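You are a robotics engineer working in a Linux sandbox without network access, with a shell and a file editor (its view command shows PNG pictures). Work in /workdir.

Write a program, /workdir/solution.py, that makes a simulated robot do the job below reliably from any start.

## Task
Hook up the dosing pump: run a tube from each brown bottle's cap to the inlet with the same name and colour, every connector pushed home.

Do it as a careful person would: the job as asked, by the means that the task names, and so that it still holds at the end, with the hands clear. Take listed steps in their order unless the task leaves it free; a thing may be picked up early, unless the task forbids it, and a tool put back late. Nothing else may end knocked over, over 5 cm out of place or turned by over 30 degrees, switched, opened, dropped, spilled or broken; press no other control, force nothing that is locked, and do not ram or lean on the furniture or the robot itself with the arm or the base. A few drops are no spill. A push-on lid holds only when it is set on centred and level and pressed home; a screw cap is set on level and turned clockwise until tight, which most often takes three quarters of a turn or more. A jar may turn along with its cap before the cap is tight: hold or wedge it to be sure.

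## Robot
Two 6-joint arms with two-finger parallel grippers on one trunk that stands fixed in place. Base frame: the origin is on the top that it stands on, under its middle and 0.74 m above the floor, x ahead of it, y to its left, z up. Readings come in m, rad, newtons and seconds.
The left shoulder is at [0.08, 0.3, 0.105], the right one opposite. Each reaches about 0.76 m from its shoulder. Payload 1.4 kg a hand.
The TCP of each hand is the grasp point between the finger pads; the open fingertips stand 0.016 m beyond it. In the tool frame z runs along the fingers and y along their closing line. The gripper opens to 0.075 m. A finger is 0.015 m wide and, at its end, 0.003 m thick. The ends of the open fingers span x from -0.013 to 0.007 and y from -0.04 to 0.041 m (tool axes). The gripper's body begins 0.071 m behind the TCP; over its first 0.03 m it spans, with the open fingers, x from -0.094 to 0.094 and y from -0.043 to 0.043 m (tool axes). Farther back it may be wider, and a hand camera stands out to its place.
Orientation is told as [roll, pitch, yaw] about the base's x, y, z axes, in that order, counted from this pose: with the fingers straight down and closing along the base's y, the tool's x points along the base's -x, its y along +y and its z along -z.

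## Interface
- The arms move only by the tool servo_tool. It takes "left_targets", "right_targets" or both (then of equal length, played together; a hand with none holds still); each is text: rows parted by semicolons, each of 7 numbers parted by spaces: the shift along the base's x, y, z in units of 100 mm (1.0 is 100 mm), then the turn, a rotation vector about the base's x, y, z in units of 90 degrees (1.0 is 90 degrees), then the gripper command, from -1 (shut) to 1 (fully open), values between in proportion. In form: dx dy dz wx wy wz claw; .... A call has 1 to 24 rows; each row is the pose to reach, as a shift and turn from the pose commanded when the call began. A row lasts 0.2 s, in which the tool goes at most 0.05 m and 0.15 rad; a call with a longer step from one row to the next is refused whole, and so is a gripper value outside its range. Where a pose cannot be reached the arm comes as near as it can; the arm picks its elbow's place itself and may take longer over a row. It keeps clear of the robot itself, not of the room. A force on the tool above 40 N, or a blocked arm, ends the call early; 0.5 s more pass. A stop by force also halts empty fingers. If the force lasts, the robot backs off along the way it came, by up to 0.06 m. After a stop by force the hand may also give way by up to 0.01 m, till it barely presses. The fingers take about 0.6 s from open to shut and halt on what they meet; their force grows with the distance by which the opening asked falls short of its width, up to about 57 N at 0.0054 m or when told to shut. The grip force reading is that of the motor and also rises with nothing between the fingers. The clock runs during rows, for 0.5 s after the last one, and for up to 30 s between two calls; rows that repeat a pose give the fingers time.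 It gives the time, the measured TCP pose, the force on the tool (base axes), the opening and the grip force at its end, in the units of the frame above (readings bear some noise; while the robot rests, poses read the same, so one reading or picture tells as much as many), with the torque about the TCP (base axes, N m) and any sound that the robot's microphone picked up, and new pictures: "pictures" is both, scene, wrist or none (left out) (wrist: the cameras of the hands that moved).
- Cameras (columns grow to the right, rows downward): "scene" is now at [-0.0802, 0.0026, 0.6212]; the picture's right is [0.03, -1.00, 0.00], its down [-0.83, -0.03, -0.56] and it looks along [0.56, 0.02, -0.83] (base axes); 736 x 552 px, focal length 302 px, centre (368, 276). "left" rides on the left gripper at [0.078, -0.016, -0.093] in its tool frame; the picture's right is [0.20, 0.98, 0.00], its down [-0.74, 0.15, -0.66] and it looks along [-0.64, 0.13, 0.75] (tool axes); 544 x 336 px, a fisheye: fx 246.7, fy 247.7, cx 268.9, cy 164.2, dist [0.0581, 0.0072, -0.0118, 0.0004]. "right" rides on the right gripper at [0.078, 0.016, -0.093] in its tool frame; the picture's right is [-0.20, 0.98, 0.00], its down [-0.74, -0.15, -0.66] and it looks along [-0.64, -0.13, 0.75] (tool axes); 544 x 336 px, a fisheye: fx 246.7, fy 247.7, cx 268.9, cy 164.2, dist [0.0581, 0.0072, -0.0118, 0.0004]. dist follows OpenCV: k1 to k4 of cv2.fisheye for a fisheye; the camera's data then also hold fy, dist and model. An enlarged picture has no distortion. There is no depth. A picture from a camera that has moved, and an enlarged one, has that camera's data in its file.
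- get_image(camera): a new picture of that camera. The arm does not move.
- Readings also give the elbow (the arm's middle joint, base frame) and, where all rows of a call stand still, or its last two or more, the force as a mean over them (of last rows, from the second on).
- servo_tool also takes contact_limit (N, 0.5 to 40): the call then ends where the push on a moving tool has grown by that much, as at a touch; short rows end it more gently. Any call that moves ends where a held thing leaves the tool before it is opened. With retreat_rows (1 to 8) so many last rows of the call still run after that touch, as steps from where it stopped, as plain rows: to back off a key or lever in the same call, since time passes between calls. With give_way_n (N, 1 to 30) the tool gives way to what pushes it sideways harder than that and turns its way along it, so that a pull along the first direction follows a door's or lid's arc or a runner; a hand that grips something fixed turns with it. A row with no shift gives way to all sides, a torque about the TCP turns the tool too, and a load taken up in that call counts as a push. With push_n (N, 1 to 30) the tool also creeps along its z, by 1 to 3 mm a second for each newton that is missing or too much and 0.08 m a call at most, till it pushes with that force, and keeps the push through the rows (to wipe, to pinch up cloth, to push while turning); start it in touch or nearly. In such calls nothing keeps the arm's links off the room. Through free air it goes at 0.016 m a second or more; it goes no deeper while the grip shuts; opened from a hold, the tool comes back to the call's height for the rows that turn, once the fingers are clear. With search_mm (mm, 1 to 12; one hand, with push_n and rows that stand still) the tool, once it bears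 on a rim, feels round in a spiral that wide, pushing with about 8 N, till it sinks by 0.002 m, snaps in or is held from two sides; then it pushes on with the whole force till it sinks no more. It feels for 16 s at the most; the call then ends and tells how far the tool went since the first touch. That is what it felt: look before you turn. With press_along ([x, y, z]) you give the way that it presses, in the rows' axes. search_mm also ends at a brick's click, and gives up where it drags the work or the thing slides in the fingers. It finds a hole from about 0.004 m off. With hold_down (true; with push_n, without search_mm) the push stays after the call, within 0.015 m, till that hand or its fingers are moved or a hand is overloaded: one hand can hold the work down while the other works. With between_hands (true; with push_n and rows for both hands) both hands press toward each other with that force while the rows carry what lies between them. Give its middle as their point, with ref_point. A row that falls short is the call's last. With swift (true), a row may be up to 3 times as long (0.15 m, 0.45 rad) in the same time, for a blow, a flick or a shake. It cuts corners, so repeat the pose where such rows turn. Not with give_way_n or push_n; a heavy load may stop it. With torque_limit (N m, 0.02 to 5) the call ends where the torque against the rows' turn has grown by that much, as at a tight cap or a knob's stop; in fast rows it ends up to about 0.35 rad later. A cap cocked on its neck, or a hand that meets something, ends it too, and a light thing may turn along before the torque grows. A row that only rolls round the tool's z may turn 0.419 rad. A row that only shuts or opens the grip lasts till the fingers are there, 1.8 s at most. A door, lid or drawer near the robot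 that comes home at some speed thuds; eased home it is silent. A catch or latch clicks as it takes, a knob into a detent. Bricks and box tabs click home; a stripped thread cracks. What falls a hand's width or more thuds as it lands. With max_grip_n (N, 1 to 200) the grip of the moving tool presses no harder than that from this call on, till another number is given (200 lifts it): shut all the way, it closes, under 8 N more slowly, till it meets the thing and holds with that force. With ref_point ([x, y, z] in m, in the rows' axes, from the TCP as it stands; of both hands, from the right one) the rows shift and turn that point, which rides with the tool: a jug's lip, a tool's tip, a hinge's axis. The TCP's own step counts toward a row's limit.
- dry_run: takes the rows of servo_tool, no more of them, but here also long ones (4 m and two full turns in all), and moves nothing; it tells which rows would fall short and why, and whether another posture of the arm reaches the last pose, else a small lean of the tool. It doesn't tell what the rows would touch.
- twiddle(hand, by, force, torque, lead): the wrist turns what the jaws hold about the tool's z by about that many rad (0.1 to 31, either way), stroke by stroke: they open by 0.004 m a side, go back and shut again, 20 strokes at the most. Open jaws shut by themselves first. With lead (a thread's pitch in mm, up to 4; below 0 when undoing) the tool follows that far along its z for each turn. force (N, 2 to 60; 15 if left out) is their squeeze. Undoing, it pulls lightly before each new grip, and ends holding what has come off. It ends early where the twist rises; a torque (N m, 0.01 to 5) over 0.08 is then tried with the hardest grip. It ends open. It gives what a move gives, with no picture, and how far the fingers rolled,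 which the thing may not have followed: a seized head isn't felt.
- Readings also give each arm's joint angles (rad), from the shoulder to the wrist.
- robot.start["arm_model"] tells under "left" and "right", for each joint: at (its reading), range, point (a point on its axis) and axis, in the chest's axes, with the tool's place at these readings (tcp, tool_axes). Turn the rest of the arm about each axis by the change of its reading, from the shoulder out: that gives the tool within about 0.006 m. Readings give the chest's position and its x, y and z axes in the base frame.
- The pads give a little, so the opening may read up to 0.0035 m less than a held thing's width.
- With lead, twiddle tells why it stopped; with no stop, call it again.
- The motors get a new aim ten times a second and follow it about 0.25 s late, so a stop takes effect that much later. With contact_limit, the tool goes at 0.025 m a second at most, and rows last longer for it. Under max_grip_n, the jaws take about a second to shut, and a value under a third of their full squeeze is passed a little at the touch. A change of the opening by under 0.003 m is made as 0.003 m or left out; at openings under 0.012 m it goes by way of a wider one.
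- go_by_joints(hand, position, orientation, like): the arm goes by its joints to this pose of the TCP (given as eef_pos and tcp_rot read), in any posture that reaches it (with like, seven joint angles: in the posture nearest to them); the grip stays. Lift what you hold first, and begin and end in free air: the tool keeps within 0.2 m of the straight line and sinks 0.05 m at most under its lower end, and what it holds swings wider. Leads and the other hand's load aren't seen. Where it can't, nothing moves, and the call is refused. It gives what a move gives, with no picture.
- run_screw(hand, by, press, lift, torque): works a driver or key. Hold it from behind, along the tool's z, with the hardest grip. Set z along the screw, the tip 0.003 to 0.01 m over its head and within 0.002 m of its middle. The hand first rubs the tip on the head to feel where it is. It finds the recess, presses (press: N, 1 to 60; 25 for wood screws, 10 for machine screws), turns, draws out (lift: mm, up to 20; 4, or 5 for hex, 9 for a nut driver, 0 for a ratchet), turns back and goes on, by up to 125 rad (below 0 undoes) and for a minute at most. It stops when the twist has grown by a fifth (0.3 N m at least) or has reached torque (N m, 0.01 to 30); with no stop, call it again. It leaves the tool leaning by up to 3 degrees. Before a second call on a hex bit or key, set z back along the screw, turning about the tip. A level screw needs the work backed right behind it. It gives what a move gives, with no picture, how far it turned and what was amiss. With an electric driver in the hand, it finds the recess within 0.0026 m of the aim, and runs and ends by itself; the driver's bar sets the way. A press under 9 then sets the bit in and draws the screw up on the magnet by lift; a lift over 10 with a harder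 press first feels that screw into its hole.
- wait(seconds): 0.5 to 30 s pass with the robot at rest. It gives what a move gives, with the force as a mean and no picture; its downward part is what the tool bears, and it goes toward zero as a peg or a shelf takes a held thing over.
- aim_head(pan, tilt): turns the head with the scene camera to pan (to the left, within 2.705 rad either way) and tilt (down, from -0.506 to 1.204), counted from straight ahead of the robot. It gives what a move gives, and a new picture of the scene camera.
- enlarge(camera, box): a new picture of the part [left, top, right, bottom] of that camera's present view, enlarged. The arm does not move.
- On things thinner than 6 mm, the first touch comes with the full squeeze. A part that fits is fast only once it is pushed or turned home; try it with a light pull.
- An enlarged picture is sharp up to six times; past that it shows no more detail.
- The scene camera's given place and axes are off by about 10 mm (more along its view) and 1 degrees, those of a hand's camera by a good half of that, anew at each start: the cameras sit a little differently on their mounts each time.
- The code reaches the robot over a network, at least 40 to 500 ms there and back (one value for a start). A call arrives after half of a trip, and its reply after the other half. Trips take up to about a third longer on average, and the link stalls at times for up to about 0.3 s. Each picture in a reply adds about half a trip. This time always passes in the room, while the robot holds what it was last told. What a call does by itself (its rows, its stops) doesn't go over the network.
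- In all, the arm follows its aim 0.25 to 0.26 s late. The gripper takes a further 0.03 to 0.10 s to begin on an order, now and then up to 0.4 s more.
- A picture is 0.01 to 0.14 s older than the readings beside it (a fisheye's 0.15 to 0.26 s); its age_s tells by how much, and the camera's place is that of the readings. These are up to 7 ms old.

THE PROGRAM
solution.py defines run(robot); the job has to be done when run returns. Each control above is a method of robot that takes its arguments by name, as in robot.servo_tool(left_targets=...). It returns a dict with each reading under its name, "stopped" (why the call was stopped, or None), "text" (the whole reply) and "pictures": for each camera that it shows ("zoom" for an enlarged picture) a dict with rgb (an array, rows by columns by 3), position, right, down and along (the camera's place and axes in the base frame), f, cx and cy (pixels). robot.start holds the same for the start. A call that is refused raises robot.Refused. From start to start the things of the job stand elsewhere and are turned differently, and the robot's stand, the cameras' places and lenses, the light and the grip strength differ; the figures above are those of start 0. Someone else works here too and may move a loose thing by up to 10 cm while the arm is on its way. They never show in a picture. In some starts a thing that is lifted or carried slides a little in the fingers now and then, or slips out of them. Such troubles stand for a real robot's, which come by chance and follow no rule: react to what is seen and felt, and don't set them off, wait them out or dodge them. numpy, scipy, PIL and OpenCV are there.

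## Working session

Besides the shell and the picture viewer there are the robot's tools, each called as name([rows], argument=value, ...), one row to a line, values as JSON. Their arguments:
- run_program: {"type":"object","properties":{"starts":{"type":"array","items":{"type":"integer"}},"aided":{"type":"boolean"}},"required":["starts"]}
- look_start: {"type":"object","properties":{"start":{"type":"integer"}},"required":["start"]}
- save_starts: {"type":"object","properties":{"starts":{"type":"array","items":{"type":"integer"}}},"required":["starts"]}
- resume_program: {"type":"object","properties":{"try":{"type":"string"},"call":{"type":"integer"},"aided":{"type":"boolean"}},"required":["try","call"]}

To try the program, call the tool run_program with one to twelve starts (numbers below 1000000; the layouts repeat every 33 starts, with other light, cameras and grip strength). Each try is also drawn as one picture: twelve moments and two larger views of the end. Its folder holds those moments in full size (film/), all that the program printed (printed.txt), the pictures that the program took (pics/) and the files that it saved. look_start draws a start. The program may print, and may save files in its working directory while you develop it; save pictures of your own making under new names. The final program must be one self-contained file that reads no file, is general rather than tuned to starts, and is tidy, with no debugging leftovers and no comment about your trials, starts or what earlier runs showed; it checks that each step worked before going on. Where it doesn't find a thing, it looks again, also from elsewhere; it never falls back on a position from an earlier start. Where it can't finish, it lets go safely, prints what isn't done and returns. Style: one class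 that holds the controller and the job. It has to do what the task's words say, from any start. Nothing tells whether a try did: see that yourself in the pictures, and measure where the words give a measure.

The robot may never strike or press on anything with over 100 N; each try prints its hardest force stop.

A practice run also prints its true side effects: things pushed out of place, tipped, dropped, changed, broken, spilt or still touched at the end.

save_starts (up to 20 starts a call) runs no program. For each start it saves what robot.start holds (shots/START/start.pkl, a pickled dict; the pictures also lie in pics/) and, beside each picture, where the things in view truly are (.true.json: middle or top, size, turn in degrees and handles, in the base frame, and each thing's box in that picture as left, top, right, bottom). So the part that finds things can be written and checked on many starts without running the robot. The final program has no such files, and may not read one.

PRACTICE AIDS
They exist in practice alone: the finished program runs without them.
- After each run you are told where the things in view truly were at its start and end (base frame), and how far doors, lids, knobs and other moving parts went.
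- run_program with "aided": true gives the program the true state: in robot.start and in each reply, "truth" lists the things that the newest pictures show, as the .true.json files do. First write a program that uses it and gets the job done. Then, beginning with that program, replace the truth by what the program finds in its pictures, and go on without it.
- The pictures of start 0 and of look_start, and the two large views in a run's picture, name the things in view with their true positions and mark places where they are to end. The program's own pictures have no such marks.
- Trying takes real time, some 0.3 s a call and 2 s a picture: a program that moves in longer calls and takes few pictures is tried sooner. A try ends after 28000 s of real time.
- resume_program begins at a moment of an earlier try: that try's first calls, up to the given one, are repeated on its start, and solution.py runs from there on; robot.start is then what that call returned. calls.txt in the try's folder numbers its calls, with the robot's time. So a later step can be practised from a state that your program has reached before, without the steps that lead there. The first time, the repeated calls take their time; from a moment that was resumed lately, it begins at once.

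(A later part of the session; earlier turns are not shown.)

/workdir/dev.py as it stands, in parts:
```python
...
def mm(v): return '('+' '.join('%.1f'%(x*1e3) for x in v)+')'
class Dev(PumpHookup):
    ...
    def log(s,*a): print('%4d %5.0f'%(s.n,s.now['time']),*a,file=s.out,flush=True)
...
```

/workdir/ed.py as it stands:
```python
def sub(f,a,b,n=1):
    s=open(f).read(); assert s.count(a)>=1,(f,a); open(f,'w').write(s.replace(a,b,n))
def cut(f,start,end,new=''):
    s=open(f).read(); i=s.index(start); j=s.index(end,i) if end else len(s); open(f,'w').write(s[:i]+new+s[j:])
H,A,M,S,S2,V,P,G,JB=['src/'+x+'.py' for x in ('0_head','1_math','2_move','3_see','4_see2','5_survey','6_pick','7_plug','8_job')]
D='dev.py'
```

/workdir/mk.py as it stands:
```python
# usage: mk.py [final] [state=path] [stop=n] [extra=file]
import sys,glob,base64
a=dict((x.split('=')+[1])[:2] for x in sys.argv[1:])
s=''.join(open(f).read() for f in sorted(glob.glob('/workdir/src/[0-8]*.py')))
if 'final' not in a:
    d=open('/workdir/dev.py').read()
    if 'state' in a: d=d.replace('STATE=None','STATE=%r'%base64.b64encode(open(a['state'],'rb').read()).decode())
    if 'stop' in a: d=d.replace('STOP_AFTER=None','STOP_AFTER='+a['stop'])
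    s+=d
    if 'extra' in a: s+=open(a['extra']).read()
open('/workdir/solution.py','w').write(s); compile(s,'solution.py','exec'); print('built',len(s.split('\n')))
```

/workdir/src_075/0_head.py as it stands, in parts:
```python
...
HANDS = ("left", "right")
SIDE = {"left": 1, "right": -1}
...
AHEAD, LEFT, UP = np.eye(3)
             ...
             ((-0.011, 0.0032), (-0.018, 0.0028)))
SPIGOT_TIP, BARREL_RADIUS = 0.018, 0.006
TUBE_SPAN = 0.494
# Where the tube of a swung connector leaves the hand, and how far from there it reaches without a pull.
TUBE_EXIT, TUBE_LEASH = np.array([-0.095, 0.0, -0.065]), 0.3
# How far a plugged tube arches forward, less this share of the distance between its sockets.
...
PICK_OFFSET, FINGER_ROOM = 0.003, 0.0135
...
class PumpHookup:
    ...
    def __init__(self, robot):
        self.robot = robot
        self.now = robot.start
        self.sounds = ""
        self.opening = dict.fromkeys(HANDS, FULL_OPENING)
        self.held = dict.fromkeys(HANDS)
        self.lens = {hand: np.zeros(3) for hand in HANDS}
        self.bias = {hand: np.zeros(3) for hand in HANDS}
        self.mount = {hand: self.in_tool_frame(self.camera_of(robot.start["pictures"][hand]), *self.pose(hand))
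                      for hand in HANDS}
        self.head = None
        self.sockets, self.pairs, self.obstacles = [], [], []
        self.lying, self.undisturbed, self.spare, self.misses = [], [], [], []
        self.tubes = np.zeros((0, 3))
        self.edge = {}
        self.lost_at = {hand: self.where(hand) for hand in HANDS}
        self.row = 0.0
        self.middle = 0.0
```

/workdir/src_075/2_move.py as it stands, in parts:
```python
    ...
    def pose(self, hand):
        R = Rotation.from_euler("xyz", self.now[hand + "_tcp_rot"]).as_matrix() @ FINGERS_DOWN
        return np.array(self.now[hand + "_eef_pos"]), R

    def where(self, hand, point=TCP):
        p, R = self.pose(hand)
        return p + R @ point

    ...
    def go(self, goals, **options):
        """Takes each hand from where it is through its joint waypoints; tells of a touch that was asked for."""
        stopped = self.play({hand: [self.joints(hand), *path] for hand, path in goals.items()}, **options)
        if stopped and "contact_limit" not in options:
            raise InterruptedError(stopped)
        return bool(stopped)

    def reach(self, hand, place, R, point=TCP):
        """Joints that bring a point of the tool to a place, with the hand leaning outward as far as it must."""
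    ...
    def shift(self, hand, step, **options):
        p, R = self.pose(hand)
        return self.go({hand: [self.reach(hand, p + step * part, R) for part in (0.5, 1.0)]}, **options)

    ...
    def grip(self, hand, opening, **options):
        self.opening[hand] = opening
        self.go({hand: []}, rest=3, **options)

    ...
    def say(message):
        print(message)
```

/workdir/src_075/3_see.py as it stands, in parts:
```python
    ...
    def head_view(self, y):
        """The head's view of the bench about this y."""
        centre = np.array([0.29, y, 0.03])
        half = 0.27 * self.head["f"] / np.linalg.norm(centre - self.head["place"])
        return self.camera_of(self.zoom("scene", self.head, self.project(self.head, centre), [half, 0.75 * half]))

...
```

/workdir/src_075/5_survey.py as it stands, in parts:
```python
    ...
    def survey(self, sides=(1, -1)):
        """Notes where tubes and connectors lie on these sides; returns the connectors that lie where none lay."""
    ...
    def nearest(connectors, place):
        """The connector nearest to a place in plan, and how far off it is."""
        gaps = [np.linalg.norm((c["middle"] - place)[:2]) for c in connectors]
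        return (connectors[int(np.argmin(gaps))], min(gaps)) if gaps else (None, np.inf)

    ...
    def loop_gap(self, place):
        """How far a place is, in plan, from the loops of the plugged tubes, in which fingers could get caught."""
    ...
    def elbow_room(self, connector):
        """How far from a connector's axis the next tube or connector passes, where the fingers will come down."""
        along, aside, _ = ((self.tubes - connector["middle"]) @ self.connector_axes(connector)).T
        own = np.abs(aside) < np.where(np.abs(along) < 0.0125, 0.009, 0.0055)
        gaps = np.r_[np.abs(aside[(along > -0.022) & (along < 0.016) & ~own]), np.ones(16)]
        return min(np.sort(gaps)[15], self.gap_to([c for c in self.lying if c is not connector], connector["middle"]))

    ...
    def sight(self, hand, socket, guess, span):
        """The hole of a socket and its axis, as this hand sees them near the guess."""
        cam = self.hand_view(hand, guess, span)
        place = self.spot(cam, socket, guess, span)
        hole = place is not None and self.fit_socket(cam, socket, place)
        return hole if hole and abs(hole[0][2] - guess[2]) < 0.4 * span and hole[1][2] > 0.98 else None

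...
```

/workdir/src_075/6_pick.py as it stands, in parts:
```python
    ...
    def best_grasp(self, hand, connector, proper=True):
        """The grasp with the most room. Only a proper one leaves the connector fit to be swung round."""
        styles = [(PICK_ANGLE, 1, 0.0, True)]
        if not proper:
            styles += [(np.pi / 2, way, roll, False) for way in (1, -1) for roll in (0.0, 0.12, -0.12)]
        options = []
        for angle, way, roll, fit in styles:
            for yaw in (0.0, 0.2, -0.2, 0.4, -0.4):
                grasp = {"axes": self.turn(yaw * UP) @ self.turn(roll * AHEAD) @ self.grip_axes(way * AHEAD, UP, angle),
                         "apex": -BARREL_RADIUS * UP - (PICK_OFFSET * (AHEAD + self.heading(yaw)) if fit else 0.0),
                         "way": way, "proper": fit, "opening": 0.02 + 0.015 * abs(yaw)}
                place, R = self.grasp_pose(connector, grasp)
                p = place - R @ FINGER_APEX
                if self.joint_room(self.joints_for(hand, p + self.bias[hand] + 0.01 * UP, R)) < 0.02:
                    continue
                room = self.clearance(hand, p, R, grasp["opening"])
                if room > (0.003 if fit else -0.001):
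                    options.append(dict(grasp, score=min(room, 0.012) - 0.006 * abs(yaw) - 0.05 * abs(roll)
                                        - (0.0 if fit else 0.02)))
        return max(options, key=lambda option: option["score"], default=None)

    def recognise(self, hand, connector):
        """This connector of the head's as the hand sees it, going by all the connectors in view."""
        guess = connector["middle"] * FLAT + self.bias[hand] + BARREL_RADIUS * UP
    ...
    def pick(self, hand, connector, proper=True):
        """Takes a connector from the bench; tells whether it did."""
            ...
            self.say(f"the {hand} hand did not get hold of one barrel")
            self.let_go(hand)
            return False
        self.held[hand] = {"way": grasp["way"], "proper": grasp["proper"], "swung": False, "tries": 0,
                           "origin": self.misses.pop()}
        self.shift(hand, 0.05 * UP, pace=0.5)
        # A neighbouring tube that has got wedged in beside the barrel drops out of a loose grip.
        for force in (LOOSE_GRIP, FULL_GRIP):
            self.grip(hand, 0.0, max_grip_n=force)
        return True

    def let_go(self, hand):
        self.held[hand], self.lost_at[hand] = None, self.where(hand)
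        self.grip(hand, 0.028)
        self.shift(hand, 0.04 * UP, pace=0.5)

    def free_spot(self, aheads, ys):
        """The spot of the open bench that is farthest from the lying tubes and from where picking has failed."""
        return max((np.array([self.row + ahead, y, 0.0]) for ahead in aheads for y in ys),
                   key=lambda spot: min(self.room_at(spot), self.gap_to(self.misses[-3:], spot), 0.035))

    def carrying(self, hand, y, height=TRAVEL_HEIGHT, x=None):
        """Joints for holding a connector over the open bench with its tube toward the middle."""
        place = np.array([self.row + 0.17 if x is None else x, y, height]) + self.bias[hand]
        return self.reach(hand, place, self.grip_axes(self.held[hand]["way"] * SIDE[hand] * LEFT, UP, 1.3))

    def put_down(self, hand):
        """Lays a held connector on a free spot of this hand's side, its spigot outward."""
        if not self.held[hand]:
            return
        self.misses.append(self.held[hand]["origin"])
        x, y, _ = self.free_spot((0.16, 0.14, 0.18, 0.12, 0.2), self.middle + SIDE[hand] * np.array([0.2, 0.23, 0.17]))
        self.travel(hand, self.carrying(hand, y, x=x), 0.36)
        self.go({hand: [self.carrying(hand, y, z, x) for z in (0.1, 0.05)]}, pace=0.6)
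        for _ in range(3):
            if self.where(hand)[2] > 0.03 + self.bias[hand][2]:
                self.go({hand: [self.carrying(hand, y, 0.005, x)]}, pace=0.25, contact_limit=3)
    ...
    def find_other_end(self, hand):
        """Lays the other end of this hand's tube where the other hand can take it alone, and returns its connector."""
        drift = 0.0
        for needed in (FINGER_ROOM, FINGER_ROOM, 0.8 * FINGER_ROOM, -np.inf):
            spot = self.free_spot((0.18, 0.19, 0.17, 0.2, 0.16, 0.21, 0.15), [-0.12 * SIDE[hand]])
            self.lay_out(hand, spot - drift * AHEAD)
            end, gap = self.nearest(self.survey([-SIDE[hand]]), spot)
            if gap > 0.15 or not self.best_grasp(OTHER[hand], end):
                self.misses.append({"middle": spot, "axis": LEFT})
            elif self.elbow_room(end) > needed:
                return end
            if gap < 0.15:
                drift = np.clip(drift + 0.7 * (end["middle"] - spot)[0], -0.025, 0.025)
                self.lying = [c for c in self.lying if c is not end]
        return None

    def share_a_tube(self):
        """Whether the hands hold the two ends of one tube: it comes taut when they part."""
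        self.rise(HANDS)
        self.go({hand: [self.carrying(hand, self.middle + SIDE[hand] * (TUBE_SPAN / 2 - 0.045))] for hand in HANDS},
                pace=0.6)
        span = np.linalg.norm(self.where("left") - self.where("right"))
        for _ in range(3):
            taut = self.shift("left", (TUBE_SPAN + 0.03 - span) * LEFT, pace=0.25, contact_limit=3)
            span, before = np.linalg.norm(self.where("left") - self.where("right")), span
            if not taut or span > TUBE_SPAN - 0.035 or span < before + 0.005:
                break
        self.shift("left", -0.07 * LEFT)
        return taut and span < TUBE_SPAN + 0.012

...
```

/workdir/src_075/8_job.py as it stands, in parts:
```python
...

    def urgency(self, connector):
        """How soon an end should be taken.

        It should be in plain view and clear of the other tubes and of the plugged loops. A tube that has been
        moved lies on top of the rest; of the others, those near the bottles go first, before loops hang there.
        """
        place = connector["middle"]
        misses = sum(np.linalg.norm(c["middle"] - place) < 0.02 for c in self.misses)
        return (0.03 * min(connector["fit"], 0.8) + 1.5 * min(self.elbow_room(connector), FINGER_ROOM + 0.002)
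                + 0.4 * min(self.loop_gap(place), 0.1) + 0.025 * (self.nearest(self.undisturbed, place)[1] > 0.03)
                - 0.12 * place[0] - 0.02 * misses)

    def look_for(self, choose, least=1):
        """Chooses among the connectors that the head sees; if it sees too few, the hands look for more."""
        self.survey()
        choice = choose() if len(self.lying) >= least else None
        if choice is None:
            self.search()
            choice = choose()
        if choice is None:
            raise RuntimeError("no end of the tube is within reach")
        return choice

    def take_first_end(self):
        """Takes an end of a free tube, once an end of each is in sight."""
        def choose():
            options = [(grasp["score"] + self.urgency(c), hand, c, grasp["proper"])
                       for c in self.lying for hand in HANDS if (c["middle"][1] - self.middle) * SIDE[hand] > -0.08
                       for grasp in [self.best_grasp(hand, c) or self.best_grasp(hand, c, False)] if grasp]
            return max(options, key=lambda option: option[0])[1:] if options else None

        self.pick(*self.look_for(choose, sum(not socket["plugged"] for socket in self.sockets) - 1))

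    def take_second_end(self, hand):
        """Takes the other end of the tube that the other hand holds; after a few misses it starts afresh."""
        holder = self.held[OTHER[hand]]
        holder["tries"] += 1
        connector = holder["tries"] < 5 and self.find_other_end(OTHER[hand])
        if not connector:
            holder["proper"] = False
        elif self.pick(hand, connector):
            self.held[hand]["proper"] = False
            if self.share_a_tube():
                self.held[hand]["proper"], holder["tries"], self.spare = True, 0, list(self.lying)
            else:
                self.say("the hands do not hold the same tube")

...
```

```bash
cd /workdir; cat > x_hoist.py <<'E'

_call=Dev.call
def call(s,control,**k):
    r=_call(s,control,**k)
    if control=='wait':
        for h in HANDS:
            if s.held[h]: s.log('SAY top',mm(s.where(h)))
        s.robot.get_image(camera='scene')
        s.head_view(-0.1); s.log('SAY',[(mm(t['centre']),t['tilt']) for t in s.truth if t['name']=='tube connector' and t['centre'][0]>0.2])
        s.waits=getattr(s,'waits',0)+1
        if s.waits==3: raise KeyboardInterrupt
    return r
Dev.call=call
E
ls runs/076_start131/state_27*; python3 mk.py state=runs/076_start131/state_276.pkl extra=x_hoist.py
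```

```text
runs/076_start131/state_276.pkl
built 1625
```

resume_program(try="076_start131", call=276, aided=true)

```text
start 131: the program ran to its end; ended at 662 s after 197 calls; force stops 0; side effects: feed tube b is still touched; feed tube is still touched; picture: runs/078_start131/film.png
truly, at the start (base frame, m): feed tube middle [0.306, -0.033, 0.003]; tube connector middle [0.244, -0.27, 0.006], turned -10.0 degrees; tube connector middle [0.372, 0.203, 0.006], turned 170.0 degrees; feed tube middle [0.309, -0.026, 0.004]; tube connector middle [0.36, -0.268, 0.006], turned 11.0 degrees; tube connector middle [0.25, 0.214, 0.006], turned -167.0 degrees; feed tube middle [0.334, 0.037, 0.004]; tube connector middle [0.336, -0.206, 0.006], turned -9.0 degrees; tube connector middle [0.334, 0.28, 0.006], turned 168.0 degrees; feed tube middle [0.248, 0.048, 0.003]; tube connector middle [0.247, -0.199, 0.006], turned -4.0 degrees; tube connector middle [0.24, 0.294, 0.006], turned -178.0 degrees; catch bottle middle [0.3, -0.383, 0.046], turned 90.0 degrees; catch bottle middle [0.3, -0.467, 0.046], turned 90.0 degrees; marine feed bottle middle [0.175, 0.295, 0.055], turned 90.0 degrees; violet feed bottle middle [0.175, 0.215, 0.055], turned 90.0 degrees
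truly, at the end (base frame, m): feed tube middle [0.261, -0.052, 0.132]; tube connector middle [0.175, -0.115, 0.113], turned -68.0 degrees; tube connector middle [0.175, -0.025, 0.086], turned -56.0 degrees; feed tube middle [0.261, 0.114, 0.144]; tube connector middle [0.175, 0.025, 0.086], turned -79.0 degrees; tube connector middle [0.176, 0.215, 0.113], turned -86.0 degrees; feed tube middle [0.358, -0.15, 0.293]; tube connector middle [0.352, -0.148, 0.047], turned -155.0 degrees; tube connector middle [0.426, -0.134, 0.503], turned -74.0 degrees; feed tube middle [0.248, 0.048, 0.003]; tube connector middle [0.247, -0.199, 0.006], turned -4.0 degrees; tube connector middle [0.24, 0.294, 0.006], turned -178.0 degrees; catch bottle middle [0.3, -0.467, 0.046], turned 90.0 degrees; funnel bridge middle [0.35, -0.65, 0.016], turned 90.0 degrees; filter stand base middle [0.2, -0.65, 0.012], turned 90.0 degrees; bridge rest middle [0.35, -0.65, 0.005], turned 90.0 degrees
stopped early
```

```bash
cd /workdir; grep "SAY\|survey\|lay_out\|pick\|share\|span" runs/078_start131/log.txt | cut -c1-260; ls runs/078_start131/pics/*scene.png
```

```text
 281   391 SAY top (446.8 -112.3 505.2)
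 282   391 SAY [('(380.0 -136.0 47.0)', 2), ('(457.0 -128.0 502.0)', 97), ('(367.0 -122.0 6.0)', 90), ('(327.0 368.0 6.0)', 90), ('(247.0 -199.0 6.0)', 90), ('(240.0 294.0 6.0)', 90)]
 284   401 lay_out left (388.4 -120.0)
 285   401 survey (249.1 -198.4)-94/1.0/r99 (244.7 302.2)90/0.9/r20 (340.8 293.6)83/1.0/r90
 289   414 SAY top (406.0 -119.6 496.9)
 290   414 SAY [('(339.0 -147.0 38.0)', 2), ('(415.0 -137.0 492.0)', 97), ('(369.0 -109.0 6.0)', 90), ('(326.0 378.0 6.0)', 90), ('(247.0 -199.0 6.0)', 90), ('(240.0 294.0 6.0)', 90)]
 292   424 lay_out left (348.4 -120.0)
 293   424 survey (249.1 -198.4)-94/1.0/r99 *(353.5 -119.5)-86/1.0/r14 *(374.1 -107.3)-94/1.0/r15 (244.7 302.2)90/0.9/r20 (340.8 293.6)83/1.0/r90
 293   424 pick right (353.5 -119.5 6.1) True score 0.0120 open 0.020 roll 0.00 room 13.6
 313   455   span 0.475 [1.8 0.2 0.3] [ 0.6  0.5 -1.3]
 314   456 share True
 449   624 survey *(333.7 388.4)88/0.9/r99 (249.1 -198.4)-94/1.0/r99 *(393.8 -108.2)-81/1.0/r33
 449   624 pick left (333.7 388.4 6.1) True score 0.0120 open 0.020 roll 0.00 room 99.0
 469   661 SAY top (418.3 -117.8 507.4)
 470   661 SAY [('(352.0 -148.0 47.0)', 1), ('(426.0 -134.0 503.0)', 99), ('(247.0 -199.0 6.0)', 90), ('(240.0 294.0 6.0)', 90)]
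runs/078_start131/pics/323_scene.png
runs/078_start131/pics/333_scene.png
runs/078_start131/pics/522_scene.png
```

```bash
cd /workdir; for f in runs/07[013456]_start*/log.txt runs/06[5-9]_start*/log.txt; do awk -v f=$f '/ lay_out /{n++} / pick /{r=$NF; if(r<13.4){printf "%s n=%d lays=%d room=%s", f,$1,n,r; p=1}; n=0} / -> /{if(p){printf " %s %s\n",$4,$6; p=0}} /SAY the conn|SAY stopped/{if(p){print " X"; p=0}}' $f; done | sed 's/runs\///; s/\/log.txt//' | awk '!/131 .* X/' | head -40
```

```text
071_start85 n=110 lays=4 room=13.2 True 0.0103
071_start86 n=498 lays=4 room=9.5 True 0.0103
073_start119 n=619 lays=0 room=11.3 True 0.0106
074_start123 n=116 lays=4 room=7.7 True 0.0102
075_start123 n=812 lays=0 room=8.0 True 0.0104
076_start131 n=305 lays=4 room=5.4 True 0.0115
067_start56 n=68 lays=0 room=0.00 True 0.0103
067_start56 n=90 lays=1 room=0.00 True 0.0103
067_start56 n=262 lays=0 room=0.00 True 0.0103
067_start56 n=285 lays=1 room=0.00 True 0.0103
067_start59 n=67 lays=0 room=0.00 True 0.0102
067_start59 n=91 lays=1 room=0.00 True 0.0105
067_start59 n=272 lays=0 room=0.00 True 0.0102
067_start59 n=297 lays=1 room=0.00 True 0.0105
069_start68 n=106 lays=3 room=12.7 True 0.0109
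069_start73 n=306 lays=4 room=7.8 True 0.0109
069_start79 n=635 lays=0 room=9.7 True 0.0102
```

```bash
cd /workdir; python3 - <<'E'
from ed import *
sub(P,'''            self.grip(hand, 0.0, max_grip_n=force)
        return True

''','''            self.grip(hand, 0.0, max_grip_n=force)
        if self.now[hand + "_width"] > BARREL_GRIP:
            self.say(f"the {hand} hand has caught another tube beside the barrel")
            self.lay_back(hand)
        return bool(self.held[hand])

    def lay_back(self, hand):
        """Lets go of a connector where it has just been taken from."""
        self.misses.append(self.held[hand]["origin"])
        self.shift(hand, -0.045 * UP, pace=0.4)
        self.let_go(hand)

    def try_lifting(self, hand):
        """Lifts a tube where it lies. If the ends of another stir, that one lies on top, and this one goes back."""
        (p, R), origin = self.pose(hand), self.held[hand]["origin"]["middle"]
        path = [self.reach(hand, p + [0.0, -inward * SIDE[hand], up], R)
                for inward, up in ((0.0, 0.0), (0.02, 0.08), (0.06, 0.16))]
        self.go({hand: path[1:]}, pace=0.6, rest=2)
        known = self.lying, self.tubes
        stirred = sorted(self.survey(), key=lambda c: abs(np.linalg.norm(c["middle"] - origin) - TUBE_SPAN))
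        self.on_top, (self.lying, self.tubes) = stirred[1:], known
        if self.on_top:
            self.say("another tube lies on this one")
            self.postponed += 1
            self.go({hand: path[1::-1]}, pace=0.6)
            self.lay_back(hand)

''')
sub(P,'''        for needed in (FINGER_ROOM, FINGER_ROOM, 0.8 * FINGER_ROOM, -np.inf):
''','''        for needed in FINGER_ROOM * np.array([1.0, 1.0, 0.8, 0.8, 0.65]):
''')
sub(P,'''            end, gap = self.nearest(self.survey([-SIDE[hand]]), spot)
''','''            moved = self.survey([-SIDE[hand]])
            end, gap = self.nearest(moved, spot)
            if self.nearest([c for c in moved if c is not end], spot)[1] < gap + 0.03:
                continue
''')
sub(P,'return taut and span < TUBE_SPAN + 0.012','return taut and -0.035 < span - TUBE_SPAN < 0.012')
sub(P,'''default=None)


    def approach''','''default=None)

    def approach''')
sub(H,'''SPIGOT_TIP, BARREL_RADIUS = 0.018, 0.006
''','''SPIGOT_TIP, BARREL_RADIUS = 0.018, 0.006
# The widest that the opening reads with one barrel and nothing else between the fingers.
BARREL_GRIP = 0.0112
''')
sub(H,'''        self.lying, self.undisturbed, self.spare, self.misses = [], [], [], []
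''','''        self.lying, self.undisturbed, self.on_top, self.spare, self.misses = [], [], [], [], []
        self.postponed = 0
''')
cut(JB,'    def urgency','    def look_for','''    def missed(self, connector):
        """How often an end has been tried in vain at this place."""
        return sum(np.linalg.norm(c["middle"] - connector["middle"]) < 0.02 for c in self.misses)

    def urgency(self, connector):
        """How soon an end should be taken.

        It should be in plain view and clear of the other tubes and of the plugged loops. A tube that is seen to lie on
        another or has been moved goes first; of the rest, those near the bottles do, before loops hang there.
        """
        place = connector["middle"]
        return (0.03 * min(connector["fit"], 0.8) + 1.5 * min(self.elbow_room(connector), FINGER_ROOM + 0.002)
                + 0.4 * min(self.loop_gap(place), 0.1) + 0.025 * (self.nearest(self.undisturbed, place)[1] > 0.03)
                + 0.05 * (self.nearest(self.on_top, place)[1] < 0.025) - 0.12 * place[0] - 0.02 * self.missed(connector))

''')
cut(JB,'    def take_first_end','    def take_second_end','''    def take_first_end(self):
        """Takes an end of a free tube, once an end of each is in sight."""
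        def choose():
            options = [(grasp["score"] + self.urgency(c), hand, c, grasp["proper"])
                       for c in self.lying if self.missed(c) < 6
                       for hand in HANDS if (c["middle"][1] - self.middle) * SIDE[hand] > -0.08
                       for grasp in [self.best_grasp(hand, c) or self.best_grasp(hand, c, False)] if grasp]
            return max(options, key=lambda option: option[0])[1:] if options else None

        ends = sum(not socket["plugged"] for socket in self.sockets)
        hand, connector, proper = self.look_for(choose, ends - 1)
        if self.pick(hand, connector, proper) and ends > 2 and self.postponed < 4:
            self.try_lifting(hand)

''')
E
awk 'length>120' src/*.py
```

```text
Traceback (most recent call last):
  File "<stdin>", line 43, in <module>
  File "/workdir/ed.py", line 2, in sub
    s=open(f).read(); assert s.count(a)>=1,(f,a); open(f,'w').write(s.replace(a,b,n))
                             ^^^^^^^^^^^^^
AssertionError: ('src/6_pick.py', 'default=None)\n\n\n    def approach')
```

```bash
cd /workdir; grep -n -B4 "def approach" src/6_pick.py | cut -c1-130; python3 - <<'E'
from ed import *
sub(H,'''SPIGOT_TIP, BARREL_RADIUS = 0.018, 0.006
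''','''SPIGOT_TIP, BARREL_RADIUS = 0.018, 0.006
# The widest that the opening reads with one barrel and nothing else between the fingers.
BARREL_GRIP = 0.0112
''')
sub(H,'''        self.lying, self.undisturbed, self.spare, self.misses = [], [], [], []
''','''        self.lying, self.undisturbed, self.on_top, self.spare, self.misses = [], [], [], [], []
        self.postponed = 0
''')
cut(JB,'    def urgency','    def look_for','''    def missed(self, connector):
        """How often an end has been tried in vain at this place."""
        return sum(np.linalg.norm(c["middle"] - connector["middle"]) < 0.02 for c in self.misses)

    def urgency(self, connector):
        """How soon an end should be taken.

        It should be in plain view and clear of the other tubes and of the plugged loops. A tube that is seen to lie on
        another or has been moved goes first; of the rest, those near the bottles do, before loops hang there.
        """
        place = connector["middle"]
        on_top, moved = self.nearest(self.on_top, place)[1] < 0.025, self.nearest(self.undisturbed, place)[1] > 0.03
        return (0.03 * min(connector["fit"], 0.8) + 1.5 * min(self.elbow_room(connector), FINGER_ROOM + 0.002)
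                + 0.4 * min(self.loop_gap(place), 0.1) + 0.05 * on_top + 0.025 * moved - 0.12 * place[0]
                - 0.02 * self.missed(connector))

''')
cut(JB,'    def take_first_end','    def take_second_end','''    def take_first_end(self):
        """Takes an end of a free tube, once an end of each is in sight."""
        def choose():
            options = [(grasp["score"] + self.urgency(c), hand, c, grasp["proper"])
                       for c in self.lying if self.missed(c) < 6
                       for hand in HANDS if (c["middle"][1] - self.middle) * SIDE[hand] > -0.08
                       for grasp in [self.best_grasp(hand, c) or self.best_grasp(hand, c, False)] if grasp]
            return max(options, key=lambda option: option[0])[1:] if options else None

        ends = sum(not socket["plugged"] for socket in self.sockets)
        hand, connector, proper = self.look_for(choose, ends - 1)
        if self.pick(hand, connector, proper) and ends > 2 and self.postponed < 4:
            self.try_lifting(hand)

''')
E
awk 'length>120' src/*.py; git diff --stat 2>/dev/null; diff src_075/6_pick.py src/6_pick.py | grep -c '^>'; python3 mk.py stop=100
```

```text
42-            return (np.linalg.norm(offset - self.bias[hand] * FLAT) / 0.012) ** 2 + (turned / 0.2) ** 2 + rest
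43-
44-        return min((c for c in seen if self.nearest([c], guess)[1] < 0.03), key=misfit, default=None)
45-
46:    def approach(self, hand, connector, proper):
31
built 1650
```

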